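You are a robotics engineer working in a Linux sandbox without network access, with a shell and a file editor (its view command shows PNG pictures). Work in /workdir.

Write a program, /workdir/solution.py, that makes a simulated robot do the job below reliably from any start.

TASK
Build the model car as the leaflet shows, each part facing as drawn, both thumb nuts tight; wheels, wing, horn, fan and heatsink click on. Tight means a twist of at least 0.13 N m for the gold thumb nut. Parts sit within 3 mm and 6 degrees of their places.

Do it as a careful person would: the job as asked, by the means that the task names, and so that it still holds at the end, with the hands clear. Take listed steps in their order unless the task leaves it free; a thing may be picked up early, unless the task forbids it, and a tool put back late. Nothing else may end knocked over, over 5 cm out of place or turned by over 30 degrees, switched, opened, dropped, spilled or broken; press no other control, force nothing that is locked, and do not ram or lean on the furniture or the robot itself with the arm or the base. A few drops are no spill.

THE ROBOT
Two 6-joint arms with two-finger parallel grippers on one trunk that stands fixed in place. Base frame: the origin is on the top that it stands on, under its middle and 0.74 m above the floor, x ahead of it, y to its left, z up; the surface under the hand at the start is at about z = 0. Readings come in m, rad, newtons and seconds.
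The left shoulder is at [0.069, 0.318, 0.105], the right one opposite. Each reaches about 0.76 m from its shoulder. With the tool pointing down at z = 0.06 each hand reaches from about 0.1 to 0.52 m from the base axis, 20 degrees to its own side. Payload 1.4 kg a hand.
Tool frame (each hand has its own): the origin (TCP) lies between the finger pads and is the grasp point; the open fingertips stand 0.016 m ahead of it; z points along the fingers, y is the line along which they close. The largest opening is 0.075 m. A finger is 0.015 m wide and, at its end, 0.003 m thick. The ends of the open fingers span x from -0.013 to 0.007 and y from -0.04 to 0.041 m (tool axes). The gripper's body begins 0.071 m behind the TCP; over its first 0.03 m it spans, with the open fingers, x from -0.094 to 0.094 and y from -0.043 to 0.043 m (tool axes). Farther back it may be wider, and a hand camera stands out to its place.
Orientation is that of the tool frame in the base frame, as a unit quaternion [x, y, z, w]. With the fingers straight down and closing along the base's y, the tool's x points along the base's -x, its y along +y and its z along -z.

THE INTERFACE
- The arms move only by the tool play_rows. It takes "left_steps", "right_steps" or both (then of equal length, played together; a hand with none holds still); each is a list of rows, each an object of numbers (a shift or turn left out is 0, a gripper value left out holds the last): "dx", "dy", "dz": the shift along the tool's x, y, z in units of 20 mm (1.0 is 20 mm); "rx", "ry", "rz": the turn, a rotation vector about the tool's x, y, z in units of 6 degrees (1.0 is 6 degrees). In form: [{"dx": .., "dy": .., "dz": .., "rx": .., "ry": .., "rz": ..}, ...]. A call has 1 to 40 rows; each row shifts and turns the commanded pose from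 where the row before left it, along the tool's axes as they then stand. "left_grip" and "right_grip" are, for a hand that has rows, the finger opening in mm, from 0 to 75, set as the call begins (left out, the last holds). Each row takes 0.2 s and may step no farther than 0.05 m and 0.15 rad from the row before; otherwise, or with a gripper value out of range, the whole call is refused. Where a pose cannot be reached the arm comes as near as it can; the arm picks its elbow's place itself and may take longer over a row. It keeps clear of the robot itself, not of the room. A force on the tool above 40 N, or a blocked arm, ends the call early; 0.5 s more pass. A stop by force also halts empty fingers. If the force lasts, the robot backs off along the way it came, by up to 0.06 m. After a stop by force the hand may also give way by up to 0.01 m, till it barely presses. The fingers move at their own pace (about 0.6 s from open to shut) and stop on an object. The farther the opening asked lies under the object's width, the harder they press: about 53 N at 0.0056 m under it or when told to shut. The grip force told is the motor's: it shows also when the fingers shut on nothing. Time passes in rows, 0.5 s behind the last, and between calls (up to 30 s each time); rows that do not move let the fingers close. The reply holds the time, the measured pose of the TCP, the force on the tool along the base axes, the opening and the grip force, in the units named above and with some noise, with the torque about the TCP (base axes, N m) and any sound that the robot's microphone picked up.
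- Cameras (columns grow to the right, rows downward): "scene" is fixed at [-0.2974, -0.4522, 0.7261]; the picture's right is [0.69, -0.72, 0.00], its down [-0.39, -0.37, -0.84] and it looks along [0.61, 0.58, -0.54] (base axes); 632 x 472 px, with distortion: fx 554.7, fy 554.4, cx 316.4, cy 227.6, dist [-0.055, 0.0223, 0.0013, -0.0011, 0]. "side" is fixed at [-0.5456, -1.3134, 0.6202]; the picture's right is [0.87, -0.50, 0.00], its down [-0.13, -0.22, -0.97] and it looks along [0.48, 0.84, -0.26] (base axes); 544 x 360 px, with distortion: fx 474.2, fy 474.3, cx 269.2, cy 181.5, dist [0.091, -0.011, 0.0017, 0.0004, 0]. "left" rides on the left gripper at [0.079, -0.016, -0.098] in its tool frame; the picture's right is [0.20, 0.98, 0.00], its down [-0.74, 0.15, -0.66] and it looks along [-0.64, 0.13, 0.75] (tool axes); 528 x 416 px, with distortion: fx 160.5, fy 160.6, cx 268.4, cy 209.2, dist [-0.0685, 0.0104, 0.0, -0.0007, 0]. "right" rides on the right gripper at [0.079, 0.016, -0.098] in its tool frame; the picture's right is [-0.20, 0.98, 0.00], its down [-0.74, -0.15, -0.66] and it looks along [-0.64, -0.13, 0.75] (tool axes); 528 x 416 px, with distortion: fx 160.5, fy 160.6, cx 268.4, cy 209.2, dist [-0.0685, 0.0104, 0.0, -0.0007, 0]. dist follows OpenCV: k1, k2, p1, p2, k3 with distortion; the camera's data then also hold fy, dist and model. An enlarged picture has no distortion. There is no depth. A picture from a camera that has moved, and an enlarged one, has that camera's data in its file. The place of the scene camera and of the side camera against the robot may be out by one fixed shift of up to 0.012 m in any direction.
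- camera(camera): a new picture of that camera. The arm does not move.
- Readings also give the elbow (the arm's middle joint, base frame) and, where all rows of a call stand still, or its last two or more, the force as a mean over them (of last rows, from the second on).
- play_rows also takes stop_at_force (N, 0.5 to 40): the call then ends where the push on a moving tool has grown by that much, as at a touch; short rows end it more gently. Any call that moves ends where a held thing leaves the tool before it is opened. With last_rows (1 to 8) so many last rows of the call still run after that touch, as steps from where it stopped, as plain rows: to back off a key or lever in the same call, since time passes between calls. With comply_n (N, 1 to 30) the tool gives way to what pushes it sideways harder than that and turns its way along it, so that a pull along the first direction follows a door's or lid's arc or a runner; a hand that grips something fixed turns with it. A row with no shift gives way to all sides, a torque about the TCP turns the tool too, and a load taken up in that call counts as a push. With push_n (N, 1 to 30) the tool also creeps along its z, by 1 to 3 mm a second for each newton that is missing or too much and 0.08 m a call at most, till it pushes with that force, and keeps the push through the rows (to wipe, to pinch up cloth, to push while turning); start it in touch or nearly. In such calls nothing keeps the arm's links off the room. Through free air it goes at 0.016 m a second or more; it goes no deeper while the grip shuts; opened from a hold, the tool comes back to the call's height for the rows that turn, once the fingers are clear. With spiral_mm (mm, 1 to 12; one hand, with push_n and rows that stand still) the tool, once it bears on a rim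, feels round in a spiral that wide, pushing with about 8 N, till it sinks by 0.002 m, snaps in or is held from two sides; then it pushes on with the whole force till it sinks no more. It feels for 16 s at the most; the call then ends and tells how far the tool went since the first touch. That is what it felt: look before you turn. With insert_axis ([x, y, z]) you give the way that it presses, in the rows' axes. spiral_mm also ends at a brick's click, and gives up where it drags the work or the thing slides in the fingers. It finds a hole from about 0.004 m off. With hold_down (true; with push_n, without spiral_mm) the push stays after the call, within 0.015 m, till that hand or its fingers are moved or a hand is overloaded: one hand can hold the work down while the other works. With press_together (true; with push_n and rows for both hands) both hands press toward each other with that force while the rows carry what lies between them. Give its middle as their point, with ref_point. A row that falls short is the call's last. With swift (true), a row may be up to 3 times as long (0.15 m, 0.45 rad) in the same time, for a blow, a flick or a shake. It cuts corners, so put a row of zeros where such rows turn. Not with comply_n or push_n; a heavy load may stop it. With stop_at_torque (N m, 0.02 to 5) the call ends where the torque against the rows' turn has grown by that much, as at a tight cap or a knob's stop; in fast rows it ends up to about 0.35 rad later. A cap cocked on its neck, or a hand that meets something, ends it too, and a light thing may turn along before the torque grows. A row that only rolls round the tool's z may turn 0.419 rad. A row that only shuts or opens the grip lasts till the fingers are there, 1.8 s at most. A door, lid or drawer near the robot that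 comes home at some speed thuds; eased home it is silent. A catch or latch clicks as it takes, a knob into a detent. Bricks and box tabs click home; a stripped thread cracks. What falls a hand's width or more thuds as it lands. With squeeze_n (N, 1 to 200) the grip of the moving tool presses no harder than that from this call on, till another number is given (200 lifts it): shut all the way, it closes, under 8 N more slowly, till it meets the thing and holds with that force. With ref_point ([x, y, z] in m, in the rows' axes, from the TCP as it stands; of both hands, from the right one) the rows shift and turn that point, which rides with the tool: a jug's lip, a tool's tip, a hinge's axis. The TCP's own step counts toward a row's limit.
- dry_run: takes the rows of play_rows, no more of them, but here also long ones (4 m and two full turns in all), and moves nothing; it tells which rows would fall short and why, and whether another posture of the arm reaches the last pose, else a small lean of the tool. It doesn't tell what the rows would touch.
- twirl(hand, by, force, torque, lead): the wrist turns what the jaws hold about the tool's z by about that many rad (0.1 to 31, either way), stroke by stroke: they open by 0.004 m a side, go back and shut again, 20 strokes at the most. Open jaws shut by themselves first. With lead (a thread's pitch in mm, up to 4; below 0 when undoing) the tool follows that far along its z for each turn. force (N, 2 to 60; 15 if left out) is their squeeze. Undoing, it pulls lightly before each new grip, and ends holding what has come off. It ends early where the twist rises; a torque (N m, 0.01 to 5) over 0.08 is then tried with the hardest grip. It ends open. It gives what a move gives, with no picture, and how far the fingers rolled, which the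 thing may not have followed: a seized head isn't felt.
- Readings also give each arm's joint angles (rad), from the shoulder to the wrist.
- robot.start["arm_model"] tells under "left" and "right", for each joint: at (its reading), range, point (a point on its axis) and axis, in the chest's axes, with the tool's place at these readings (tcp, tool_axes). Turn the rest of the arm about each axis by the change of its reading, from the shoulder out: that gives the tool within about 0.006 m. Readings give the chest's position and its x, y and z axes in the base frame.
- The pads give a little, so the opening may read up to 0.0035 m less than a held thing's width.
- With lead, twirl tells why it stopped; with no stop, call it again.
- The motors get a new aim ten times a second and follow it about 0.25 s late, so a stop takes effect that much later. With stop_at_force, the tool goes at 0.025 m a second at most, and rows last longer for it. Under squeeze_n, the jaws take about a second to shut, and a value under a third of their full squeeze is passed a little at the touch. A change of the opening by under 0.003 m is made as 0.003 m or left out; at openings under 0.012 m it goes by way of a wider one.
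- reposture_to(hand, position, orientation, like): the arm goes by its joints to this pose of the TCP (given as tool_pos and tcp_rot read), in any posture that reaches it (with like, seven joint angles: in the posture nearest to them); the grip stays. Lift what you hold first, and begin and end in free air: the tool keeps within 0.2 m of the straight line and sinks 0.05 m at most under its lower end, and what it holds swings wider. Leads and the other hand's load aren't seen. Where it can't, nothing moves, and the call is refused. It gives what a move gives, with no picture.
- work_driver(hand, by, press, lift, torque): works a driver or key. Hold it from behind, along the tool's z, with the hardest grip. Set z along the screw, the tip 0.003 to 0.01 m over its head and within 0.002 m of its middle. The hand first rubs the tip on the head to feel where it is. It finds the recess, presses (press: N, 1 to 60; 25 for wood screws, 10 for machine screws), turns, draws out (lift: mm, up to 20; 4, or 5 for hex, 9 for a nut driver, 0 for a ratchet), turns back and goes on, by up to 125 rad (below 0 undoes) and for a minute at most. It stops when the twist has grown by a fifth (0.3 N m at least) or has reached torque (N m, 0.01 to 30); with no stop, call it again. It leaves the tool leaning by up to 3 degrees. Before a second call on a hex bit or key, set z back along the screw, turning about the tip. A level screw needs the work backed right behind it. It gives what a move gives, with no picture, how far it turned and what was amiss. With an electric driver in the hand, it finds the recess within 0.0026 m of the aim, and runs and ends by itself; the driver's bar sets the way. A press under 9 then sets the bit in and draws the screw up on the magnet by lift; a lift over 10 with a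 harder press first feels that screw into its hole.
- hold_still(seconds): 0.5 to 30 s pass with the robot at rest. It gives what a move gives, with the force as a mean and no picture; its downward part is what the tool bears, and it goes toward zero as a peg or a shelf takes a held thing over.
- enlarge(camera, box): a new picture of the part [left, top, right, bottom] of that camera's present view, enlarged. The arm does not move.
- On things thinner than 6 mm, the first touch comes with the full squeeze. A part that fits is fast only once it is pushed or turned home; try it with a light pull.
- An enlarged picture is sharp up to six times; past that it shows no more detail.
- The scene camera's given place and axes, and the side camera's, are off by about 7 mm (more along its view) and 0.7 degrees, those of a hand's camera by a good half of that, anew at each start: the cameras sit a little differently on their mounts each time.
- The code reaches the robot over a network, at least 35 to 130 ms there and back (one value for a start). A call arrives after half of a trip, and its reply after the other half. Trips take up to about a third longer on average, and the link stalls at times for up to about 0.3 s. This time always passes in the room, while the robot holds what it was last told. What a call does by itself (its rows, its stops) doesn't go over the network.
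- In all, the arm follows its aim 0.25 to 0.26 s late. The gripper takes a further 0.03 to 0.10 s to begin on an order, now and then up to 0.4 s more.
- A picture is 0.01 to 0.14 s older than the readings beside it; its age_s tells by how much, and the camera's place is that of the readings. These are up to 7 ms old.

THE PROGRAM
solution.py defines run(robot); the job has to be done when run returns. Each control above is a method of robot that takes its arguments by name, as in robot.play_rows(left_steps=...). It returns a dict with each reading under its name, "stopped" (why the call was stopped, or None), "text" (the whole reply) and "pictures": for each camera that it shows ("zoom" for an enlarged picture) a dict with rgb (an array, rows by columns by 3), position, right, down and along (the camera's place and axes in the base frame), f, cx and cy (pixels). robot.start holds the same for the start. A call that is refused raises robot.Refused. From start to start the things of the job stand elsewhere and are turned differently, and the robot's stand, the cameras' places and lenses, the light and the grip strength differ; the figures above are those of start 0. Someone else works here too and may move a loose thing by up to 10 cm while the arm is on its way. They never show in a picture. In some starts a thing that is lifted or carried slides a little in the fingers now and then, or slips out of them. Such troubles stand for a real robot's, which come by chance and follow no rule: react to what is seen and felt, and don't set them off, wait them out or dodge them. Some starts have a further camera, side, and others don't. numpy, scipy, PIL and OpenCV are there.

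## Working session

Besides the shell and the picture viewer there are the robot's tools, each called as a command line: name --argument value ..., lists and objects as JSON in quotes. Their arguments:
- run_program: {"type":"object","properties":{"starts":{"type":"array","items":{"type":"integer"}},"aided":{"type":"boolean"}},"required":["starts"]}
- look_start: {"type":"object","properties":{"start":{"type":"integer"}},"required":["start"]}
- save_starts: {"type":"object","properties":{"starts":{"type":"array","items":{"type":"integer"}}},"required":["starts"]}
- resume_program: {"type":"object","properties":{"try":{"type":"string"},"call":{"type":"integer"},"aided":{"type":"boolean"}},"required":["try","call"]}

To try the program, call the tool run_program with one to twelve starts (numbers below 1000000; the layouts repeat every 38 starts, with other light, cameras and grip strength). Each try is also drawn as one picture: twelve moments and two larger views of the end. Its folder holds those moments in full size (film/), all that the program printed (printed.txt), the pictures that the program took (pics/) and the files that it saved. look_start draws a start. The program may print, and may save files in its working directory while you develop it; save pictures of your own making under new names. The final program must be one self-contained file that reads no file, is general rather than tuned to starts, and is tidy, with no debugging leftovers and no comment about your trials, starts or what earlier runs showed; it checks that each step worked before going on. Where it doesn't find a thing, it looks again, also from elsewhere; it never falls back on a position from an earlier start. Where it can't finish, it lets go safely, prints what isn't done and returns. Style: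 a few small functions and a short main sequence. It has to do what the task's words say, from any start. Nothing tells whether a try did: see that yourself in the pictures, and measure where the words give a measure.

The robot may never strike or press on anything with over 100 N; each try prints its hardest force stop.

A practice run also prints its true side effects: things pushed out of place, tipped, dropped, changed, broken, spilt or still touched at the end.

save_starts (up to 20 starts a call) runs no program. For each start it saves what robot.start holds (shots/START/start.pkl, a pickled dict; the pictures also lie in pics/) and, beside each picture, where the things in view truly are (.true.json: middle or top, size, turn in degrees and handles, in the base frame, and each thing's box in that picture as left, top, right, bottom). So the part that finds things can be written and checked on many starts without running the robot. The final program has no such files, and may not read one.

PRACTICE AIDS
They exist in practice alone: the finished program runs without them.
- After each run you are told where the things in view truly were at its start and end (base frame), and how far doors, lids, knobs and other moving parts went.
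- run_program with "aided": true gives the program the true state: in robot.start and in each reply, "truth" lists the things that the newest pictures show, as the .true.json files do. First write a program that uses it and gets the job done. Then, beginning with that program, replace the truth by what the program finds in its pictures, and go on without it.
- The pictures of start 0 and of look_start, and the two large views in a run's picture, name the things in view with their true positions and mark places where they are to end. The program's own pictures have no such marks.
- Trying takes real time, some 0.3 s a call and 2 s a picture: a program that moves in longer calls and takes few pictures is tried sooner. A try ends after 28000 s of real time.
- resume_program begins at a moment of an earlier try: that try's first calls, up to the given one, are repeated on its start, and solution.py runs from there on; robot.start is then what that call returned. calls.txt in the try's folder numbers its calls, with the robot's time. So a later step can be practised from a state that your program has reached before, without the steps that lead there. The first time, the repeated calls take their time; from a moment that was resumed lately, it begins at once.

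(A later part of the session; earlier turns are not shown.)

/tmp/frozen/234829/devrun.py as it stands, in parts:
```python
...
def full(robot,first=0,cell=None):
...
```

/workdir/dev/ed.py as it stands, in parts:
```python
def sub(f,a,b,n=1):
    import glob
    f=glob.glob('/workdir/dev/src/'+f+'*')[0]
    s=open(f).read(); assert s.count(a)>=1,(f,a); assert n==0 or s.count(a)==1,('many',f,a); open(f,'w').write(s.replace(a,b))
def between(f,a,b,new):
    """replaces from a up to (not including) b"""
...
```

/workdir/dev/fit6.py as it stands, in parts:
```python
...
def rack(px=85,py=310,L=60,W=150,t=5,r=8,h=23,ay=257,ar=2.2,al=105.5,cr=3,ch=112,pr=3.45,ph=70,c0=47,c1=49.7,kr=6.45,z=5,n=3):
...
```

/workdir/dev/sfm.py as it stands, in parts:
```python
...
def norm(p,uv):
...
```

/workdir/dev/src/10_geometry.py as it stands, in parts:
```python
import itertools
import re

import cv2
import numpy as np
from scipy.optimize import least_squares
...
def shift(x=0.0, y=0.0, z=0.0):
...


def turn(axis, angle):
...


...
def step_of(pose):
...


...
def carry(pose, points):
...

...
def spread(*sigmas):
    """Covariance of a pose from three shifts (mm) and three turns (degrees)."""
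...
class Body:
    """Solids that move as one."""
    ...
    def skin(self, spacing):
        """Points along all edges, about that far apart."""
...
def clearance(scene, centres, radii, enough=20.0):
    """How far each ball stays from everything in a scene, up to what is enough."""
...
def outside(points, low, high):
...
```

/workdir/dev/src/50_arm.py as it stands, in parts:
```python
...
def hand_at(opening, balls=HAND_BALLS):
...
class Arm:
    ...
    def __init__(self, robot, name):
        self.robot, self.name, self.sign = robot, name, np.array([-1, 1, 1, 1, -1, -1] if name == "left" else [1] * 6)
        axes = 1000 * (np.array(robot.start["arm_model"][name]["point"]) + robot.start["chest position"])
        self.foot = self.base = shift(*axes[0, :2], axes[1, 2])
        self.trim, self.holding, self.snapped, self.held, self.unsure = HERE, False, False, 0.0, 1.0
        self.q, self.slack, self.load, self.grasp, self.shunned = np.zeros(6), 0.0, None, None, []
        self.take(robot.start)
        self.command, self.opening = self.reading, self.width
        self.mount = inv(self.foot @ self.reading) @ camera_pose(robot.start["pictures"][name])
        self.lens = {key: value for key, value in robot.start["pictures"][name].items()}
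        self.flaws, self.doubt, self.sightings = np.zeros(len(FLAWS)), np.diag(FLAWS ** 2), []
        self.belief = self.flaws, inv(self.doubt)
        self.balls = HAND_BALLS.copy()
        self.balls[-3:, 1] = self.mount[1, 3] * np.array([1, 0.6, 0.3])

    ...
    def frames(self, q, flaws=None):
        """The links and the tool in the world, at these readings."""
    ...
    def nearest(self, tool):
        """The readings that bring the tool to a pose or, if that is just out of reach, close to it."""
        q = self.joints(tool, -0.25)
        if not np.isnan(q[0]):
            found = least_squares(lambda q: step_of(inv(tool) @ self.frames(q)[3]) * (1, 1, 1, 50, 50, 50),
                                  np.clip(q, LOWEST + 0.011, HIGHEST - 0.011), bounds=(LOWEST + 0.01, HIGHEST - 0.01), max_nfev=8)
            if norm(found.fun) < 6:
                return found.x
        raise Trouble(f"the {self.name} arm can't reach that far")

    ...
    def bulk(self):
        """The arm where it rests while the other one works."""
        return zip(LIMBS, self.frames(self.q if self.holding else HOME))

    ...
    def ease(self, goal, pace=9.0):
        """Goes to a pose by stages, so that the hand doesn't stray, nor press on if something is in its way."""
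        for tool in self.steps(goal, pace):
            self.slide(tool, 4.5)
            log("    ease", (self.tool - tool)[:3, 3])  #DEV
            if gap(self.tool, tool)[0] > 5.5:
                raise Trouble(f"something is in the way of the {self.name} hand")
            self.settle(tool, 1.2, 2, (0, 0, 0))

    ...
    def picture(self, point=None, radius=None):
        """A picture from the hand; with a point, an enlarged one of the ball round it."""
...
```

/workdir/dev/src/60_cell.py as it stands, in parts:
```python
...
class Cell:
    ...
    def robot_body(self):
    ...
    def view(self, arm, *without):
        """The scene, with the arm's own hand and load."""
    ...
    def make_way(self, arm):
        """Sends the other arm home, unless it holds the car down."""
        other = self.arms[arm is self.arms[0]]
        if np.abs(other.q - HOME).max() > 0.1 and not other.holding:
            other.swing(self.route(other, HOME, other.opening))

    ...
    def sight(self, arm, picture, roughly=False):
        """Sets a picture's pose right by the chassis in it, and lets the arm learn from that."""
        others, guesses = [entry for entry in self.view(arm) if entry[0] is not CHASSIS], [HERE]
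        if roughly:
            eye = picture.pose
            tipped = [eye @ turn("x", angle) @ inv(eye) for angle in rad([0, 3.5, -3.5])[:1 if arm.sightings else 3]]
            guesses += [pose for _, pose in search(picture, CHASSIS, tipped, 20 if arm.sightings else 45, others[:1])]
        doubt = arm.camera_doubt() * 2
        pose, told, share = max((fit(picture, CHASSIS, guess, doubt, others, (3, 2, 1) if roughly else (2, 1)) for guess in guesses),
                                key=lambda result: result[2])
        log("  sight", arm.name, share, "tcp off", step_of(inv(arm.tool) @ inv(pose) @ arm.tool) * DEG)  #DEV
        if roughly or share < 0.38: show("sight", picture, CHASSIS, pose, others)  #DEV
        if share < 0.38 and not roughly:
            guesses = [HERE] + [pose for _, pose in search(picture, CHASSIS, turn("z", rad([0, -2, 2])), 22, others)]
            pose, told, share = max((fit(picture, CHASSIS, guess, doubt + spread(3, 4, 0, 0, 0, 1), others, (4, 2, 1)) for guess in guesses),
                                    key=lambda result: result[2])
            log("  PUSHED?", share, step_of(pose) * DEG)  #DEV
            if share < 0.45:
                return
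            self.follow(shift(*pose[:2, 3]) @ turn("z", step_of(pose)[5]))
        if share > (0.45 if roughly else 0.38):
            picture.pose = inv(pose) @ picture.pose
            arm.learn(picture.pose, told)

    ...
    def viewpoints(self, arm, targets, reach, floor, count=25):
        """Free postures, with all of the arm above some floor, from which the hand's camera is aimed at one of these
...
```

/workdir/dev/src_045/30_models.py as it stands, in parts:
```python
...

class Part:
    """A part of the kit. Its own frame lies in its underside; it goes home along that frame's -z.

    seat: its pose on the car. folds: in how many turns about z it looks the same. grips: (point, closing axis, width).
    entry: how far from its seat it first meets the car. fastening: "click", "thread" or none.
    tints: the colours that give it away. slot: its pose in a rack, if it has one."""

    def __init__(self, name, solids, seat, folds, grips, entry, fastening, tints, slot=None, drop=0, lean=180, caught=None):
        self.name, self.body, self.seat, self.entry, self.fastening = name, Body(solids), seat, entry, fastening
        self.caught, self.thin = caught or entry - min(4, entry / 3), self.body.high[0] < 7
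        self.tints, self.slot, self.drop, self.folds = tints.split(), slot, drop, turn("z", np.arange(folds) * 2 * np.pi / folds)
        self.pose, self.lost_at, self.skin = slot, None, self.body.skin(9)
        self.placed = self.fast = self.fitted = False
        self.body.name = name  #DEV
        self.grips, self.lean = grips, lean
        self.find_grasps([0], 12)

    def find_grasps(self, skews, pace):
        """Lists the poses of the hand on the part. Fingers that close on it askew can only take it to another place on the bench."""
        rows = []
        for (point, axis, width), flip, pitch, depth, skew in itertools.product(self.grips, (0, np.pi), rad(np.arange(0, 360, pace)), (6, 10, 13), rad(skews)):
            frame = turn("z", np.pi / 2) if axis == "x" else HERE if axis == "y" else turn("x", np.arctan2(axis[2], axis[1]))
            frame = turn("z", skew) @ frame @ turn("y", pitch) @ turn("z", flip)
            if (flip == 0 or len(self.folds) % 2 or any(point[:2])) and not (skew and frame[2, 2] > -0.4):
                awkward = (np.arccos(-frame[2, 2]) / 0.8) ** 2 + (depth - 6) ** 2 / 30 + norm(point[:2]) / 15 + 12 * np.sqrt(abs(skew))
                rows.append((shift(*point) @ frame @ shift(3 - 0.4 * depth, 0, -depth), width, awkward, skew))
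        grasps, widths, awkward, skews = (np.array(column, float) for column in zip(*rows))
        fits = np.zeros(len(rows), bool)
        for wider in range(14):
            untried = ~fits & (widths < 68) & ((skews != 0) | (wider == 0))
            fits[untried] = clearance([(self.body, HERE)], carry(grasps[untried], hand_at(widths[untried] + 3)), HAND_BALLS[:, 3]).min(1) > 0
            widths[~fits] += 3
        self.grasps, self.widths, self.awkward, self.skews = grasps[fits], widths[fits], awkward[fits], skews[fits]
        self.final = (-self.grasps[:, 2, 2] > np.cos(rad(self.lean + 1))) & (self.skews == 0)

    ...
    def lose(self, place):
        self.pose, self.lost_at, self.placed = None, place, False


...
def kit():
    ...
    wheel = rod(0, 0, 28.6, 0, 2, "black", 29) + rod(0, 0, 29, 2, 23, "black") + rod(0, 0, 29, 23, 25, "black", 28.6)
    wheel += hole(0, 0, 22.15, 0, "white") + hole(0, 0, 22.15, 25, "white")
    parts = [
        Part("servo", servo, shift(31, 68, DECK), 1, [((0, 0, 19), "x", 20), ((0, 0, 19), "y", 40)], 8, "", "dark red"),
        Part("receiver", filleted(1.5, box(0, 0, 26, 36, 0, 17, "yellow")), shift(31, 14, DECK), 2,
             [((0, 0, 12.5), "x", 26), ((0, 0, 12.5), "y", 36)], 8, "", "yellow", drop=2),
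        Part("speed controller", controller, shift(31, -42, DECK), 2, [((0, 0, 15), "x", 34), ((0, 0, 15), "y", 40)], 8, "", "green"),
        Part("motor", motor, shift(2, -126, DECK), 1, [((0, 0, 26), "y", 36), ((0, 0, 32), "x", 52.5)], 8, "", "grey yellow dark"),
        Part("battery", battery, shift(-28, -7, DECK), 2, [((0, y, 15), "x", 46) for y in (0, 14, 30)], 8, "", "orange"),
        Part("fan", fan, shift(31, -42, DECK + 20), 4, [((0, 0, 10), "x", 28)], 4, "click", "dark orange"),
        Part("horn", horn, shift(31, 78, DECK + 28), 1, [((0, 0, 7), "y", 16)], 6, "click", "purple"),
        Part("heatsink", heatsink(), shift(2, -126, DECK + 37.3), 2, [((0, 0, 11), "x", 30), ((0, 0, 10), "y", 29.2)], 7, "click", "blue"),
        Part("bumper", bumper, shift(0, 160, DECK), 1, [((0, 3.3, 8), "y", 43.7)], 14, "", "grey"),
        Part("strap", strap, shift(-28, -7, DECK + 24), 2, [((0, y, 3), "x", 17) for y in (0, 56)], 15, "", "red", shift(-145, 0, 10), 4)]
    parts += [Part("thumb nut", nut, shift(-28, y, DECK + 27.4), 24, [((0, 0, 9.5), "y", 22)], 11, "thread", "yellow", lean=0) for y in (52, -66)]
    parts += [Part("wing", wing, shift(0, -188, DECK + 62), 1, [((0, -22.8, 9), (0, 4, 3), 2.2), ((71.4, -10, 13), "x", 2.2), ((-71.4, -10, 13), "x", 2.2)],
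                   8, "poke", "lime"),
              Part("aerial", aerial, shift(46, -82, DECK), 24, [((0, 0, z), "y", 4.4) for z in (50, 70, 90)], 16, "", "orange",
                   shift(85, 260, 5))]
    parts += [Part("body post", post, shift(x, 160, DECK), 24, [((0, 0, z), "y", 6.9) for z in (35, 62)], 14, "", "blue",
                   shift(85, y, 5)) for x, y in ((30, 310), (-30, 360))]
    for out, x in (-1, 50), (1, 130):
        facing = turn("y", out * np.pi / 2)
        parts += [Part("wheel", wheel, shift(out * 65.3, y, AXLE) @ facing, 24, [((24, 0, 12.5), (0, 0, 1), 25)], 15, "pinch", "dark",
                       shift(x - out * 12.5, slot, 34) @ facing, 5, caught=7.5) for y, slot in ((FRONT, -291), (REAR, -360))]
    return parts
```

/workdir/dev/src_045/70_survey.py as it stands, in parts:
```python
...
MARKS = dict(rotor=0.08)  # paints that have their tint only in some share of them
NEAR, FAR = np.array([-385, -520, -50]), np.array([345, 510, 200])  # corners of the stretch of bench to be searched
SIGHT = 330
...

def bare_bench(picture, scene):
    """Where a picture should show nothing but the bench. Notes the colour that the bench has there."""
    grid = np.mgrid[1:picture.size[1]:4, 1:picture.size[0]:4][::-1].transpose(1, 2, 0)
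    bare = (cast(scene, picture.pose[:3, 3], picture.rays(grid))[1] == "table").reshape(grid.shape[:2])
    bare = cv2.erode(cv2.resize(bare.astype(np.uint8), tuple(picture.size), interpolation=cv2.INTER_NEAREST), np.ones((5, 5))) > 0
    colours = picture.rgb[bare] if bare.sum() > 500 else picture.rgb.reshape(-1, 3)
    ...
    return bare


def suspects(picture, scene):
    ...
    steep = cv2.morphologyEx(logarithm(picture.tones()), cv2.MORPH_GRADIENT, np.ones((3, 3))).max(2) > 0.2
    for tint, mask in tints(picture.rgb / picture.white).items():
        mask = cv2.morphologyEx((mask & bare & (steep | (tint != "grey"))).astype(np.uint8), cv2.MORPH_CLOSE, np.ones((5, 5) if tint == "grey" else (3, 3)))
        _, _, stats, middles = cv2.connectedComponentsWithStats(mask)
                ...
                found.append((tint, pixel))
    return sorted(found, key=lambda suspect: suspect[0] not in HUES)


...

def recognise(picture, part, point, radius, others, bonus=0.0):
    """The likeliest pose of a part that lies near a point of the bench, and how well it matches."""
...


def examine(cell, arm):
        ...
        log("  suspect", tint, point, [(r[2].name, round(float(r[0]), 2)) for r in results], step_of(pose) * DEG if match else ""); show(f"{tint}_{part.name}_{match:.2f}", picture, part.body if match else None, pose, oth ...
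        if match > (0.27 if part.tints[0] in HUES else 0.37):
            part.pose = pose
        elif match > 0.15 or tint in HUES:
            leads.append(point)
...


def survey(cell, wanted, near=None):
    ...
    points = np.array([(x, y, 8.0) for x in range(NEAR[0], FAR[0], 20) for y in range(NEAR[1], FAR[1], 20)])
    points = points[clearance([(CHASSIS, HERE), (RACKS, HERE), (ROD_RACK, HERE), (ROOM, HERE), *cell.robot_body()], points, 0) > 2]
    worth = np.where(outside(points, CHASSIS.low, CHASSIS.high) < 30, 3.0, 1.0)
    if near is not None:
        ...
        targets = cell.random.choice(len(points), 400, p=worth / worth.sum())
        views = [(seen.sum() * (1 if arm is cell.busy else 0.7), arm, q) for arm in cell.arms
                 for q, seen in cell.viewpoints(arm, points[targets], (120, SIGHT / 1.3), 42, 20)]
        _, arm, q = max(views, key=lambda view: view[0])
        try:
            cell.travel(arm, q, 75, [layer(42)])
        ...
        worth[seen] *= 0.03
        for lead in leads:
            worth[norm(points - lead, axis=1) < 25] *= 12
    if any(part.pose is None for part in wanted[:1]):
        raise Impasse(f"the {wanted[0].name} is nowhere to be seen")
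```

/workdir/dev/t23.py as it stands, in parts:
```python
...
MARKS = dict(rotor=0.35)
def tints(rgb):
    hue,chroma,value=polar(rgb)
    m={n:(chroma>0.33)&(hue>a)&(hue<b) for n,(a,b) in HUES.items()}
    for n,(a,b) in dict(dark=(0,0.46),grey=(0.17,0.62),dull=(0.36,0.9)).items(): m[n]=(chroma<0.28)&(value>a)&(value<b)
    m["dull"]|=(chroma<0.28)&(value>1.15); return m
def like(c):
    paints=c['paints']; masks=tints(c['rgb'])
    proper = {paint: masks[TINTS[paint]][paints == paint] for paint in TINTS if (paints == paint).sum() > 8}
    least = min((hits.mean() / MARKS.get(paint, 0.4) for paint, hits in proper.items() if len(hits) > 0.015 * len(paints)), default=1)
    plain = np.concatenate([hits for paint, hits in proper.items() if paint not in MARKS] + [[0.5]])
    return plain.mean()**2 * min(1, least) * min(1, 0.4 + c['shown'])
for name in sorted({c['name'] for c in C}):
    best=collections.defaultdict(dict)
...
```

```bash
cd /workdir; cat dev/ed.py; cat > /tmp/e2.py <<'E'
import sys; sys.path.insert(0,'/workdir/dev')
from ed import *
sub('10','import itertools\nimport re\n','import itertools\nimport re\nfrom collections import namedtuple\nfrom contextlib import suppress\n')
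# ---- models
between('30','class Part:','    def find_grasps','''class Part:
    """A part of the kit. Its own frame lies in its underside; it goes home along that frame's -z.

    seat: its pose on the car. folds: in how many turns about z it looks the same. grips: (point, closing axis, width).
    entry: how far from its seat it first meets the car. fastening: how it is made fast. tints: the colours that give it away.
    slot: its pose in a rack. drop: how far from its seat it may be let go. lean: how far the hand may tilt there.
    caught: how near its seat it has surely entered. sighted: how often it is tried by sight alone, before its depth is felt."""

    def __init__(self, name, solids, seat, folds, grips, entry, fastening, tints, slot=None, drop=0, lean=180, caught=None, sighted=1):
        self.name, self.body, self.seat, self.entry, self.fastening = name, Body(solids), seat, entry, fastening
        self.caught, self.thin, self.sighted = caught or entry - min(4, entry / 3), self.body.high[0] < 7, sighted
        self.tints, self.slot, self.drop, self.folds = tints.split(), slot, drop, turn("z", np.arange(folds) * 2 * np.pi / folds)
        self.pose, self.lost_at, self.skin = slot, None, self.body.skin(9)
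        self.racked, self.placed, self.fast, self.fitted = slot is not None, False, False, False
        self.body.name = name  #DEV
        self.grips, self.lean = grips, lean
        self.find_grasps([0], 12)

''')
sub('30','''            fits[untried] = clearance([(self.body, HERE)], carry(grasps[untried], hand_at(widths[untried] + 3)), HAND_BALLS[:, 3]).min(1) > 0
''','''            hands = carry(grasps[untried] @ shift(z=[[0], [-8]]), hand_at(widths[untried] + 3))
            fits[untried] = clearance([(self.body, HERE)], hands, HAND_BALLS[:, 3]).min((0, 2)) > 0
''')
sub('30','self.pose, self.lost_at, self.placed = None, place, False','self.pose, self.lost_at, self.placed, self.racked = None, place, False, False')
sub('30','for y in (0, 14, 30)], 8, "", "orange")','for y in (0, 14, 30)], 8, "", "orange dark")')
sub('30','6, "click", "purple")','6, "click", "purple", caught=3, sighted=0)')
sub('30','((0, 0, 10), "y", 29.2)], 7, "click", "blue")','((0, 0, 10), "y", 29.2)], 7, "click", "blue",\n             sighted=3)')
sub('30','14, "", "grey")','14, "", "grey dark")')
sub('30','shift(85, 260, 5))]','shift(85, 260, 5), sighted=0)]')
sub('30','for z in (35, 62)], 14, "", "blue",\n                   shift(85, y, 5))','for z in (35, 65)], 14, "", "blue",\n                   shift(85, y, 5), sighted=0)')
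sub('30','5, caught=7.5)','5, caught=7.5, sighted=3)')
# ---- arm
sub('50','self.trim, self.holding, self.snapped, self.held, self.unsure = HERE, False, False, 0.0, 1.0','self.trim, self.holding, self.snapped, self.held, self.felt = HERE, None, False, 0.0, None')
sub('50','self.frames(self.q if self.holding else HOME)','self.frames(HOME if self.holding is None else self.holding)')
sub('50','if gap(self.tool, tool)[0] > 5.5:','if gap(self.tool, tool)[0] > (10 if self.load else 5.5):')
sub('50','''            log("    ease", (self.tool - tool)[:3, 3])  #DEV
''','''            if gap(self.tool, tool)[0] > 3.5: log("    ease", (self.tool - tool)[:3, 3])  #DEV
''')
sub('60','> 0.1 and not other.holding:','> 0.1 and other.holding is None:')
sub('60','''            pose, told, share = max((fit(picture, CHASSIS, guess, doubt + spread(3, 4, 0, 0, 0, 1), others, (4, 2, 1)) for guess in guesses),
                                    key=lambda result: result[2])
            log("  PUSHED?", share, step_of(pose) * DEG)  #DEV
            if share < 0.45:
                return
''','''            needed, wider = max(0.48, share + 0.18), doubt + spread(3, 4, 0, 0, 0, 1)
            pose, told, share = max((fit(picture, CHASSIS, guess, wider, others, (4, 2, 1)) for guess in guesses), key=lambda result: result[2])
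            log("  PUSHED?", share, step_of(pose) * DEG)  #DEV
            if share < needed:
                return
''')
# ---- survey
between('70','HUES = ','NEAR, FAR','''HUES = dict(green=(-175, -116), lime=(-116, -85), yellow=(-88, -56), orange=(-54, -10), red=(-14, 22), purple=(30, 90), blue=(100, 165))
SHADES = dict(dark=(0, 0.46), grey=(0.17, 0.62), metal=(0.36, 0.9))
TINTS = dict(black="dark", foam="grey", steel="metal", gold="yellow", rotor="orange", **{name: name for name in HUES})
''')
between('70','def tints(rgb):','def bare_bench','''def tints(rgb):
    """Which of these colours, given as shares of the bench's own, have each tint."""
    tones, value = np.log(rgb + 0.06), rgb.max(-1)
    colour = tones[..., 0] - tones[..., 1] + 1j * (tones[..., 2] - tones[..., 1])
    hue, strength = np.angle(colour, deg=True), np.abs(colour)
    masks = {name: (strength > 0.33) & (hue > low) & (hue < high) for name, (low, high) in HUES.items()}
    masks.update({name: (strength < 0.28) & (value > low) & (value < high) for name, (low, high) in SHADES.items()})
    masks["metal"] |= (strength < 0.28) & (value > 1.15)
    return masks


''')
sub('70','''    for tint, mask in tints(picture.rgb / picture.white).items():
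        mask = cv2.morphologyEx((mask & bare''','''    masks = tints(picture.rgb / picture.white)
    for tint in *HUES, "dark", "grey":
        mask = cv2.morphologyEx((masks[tint] & bare''')
sub('70','return sorted(found, key=lambda suspect: suspect[0] not in HUES)','return found')
between('70','    least = min((hits','def recognise','''    least = min((hits.mean() / 0.38 for hits in proper.values() if len(hits) > 0.015 * len(paints)), default=1)
    plain = np.concatenate([hits for paint, hits in proper.items() if paint != "rotor"] + [[0.5]])
    return plain.mean() ** 2 * min(1, least) * min(1, 0.4 + share)


''')
sub('70','''        if match > (0.27 if part.tints[0] in HUES else 0.37):
            part.pose = pose
        elif match > 0.15 or tint in HUES:''','''        if match > 0.28:
            part.pose = pose
        elif match > 0.13 or tint in HUES:''')
sub('70','''[(CHASSIS, HERE), (RACKS, HERE), (ROD_RACK, HERE), (ROOM, HERE), *cell.robot_body()], points, 0) > 2]
    worth = np.where(outside(points, CHASSIS.low, CHASSIS.high) < 30, 3.0, 1.0)''','''[(CHASSIS, HERE), (RACKS, HERE), (ROD_RACK, HERE), (ROOM, HERE), *cell.robot_body()], points, 0) > 2]
    worth, chances = np.where(outside(points, CHASSIS.low, CHASSIS.high) < 30, 3.0, 1.0), np.full(len(points), 3.0)''')
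sub('70','''        views = [(seen.sum() * (1 if arm is cell.busy else 0.7), arm, q) for arm in cell.arms
                 for q, seen in cell.viewpoints(arm, points[targets], (120, SIGHT / 1.3), 42, 20)]
        _, arm, q = max(views, key=lambda view: view[0])
''','''        views = [(arm, q, seen) for arm in cell.arms for q, seen in cell.viewpoints(arm, points[targets], (120, SIGHT / 1.3), 42, 20)]
        if not views:
            continue
        arm, q, _ = max(views, key=lambda view: view[2].sum() * (1 if view[0] is cell.busy else 0.7))
        worth[targets[~np.any([seen for _, _, seen in views], 0)]] *= 0.7
''')
sub('70','''        for lead in leads:
            worth[norm(points - lead, axis=1) < 25] *= 12
''','''        close = (norm(points[:, None] - np.reshape(leads, (-1, 3)), axis=2) < 25).any(1)
        worth[close] = np.maximum(worth[close], 1.5 * chances[close])
        chances[close] -= 1
''')
E
python3 /tmp/e2.py
```

```text
def sub(f,a,b,n=1):
    import glob
    f=glob.glob('/workdir/dev/src/'+f+'*')[0]
    s=open(f).read(); assert s.count(a)>=1,(f,a); assert n==0 or s.count(a)==1,('many',f,a); open(f,'w').write(s.replace(a,b))
def between(f,a,b,new):
    """replaces from a up to (not including) b"""
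    import glob
    f=glob.glob('/workdir/dev/src/'+f+'*')[0]
    s=open(f).read(); i=s.index(a); j=len(s) if b is None else s.index(b,i+1); open(f,'w').write(s[:i]+new+s[j:])
```

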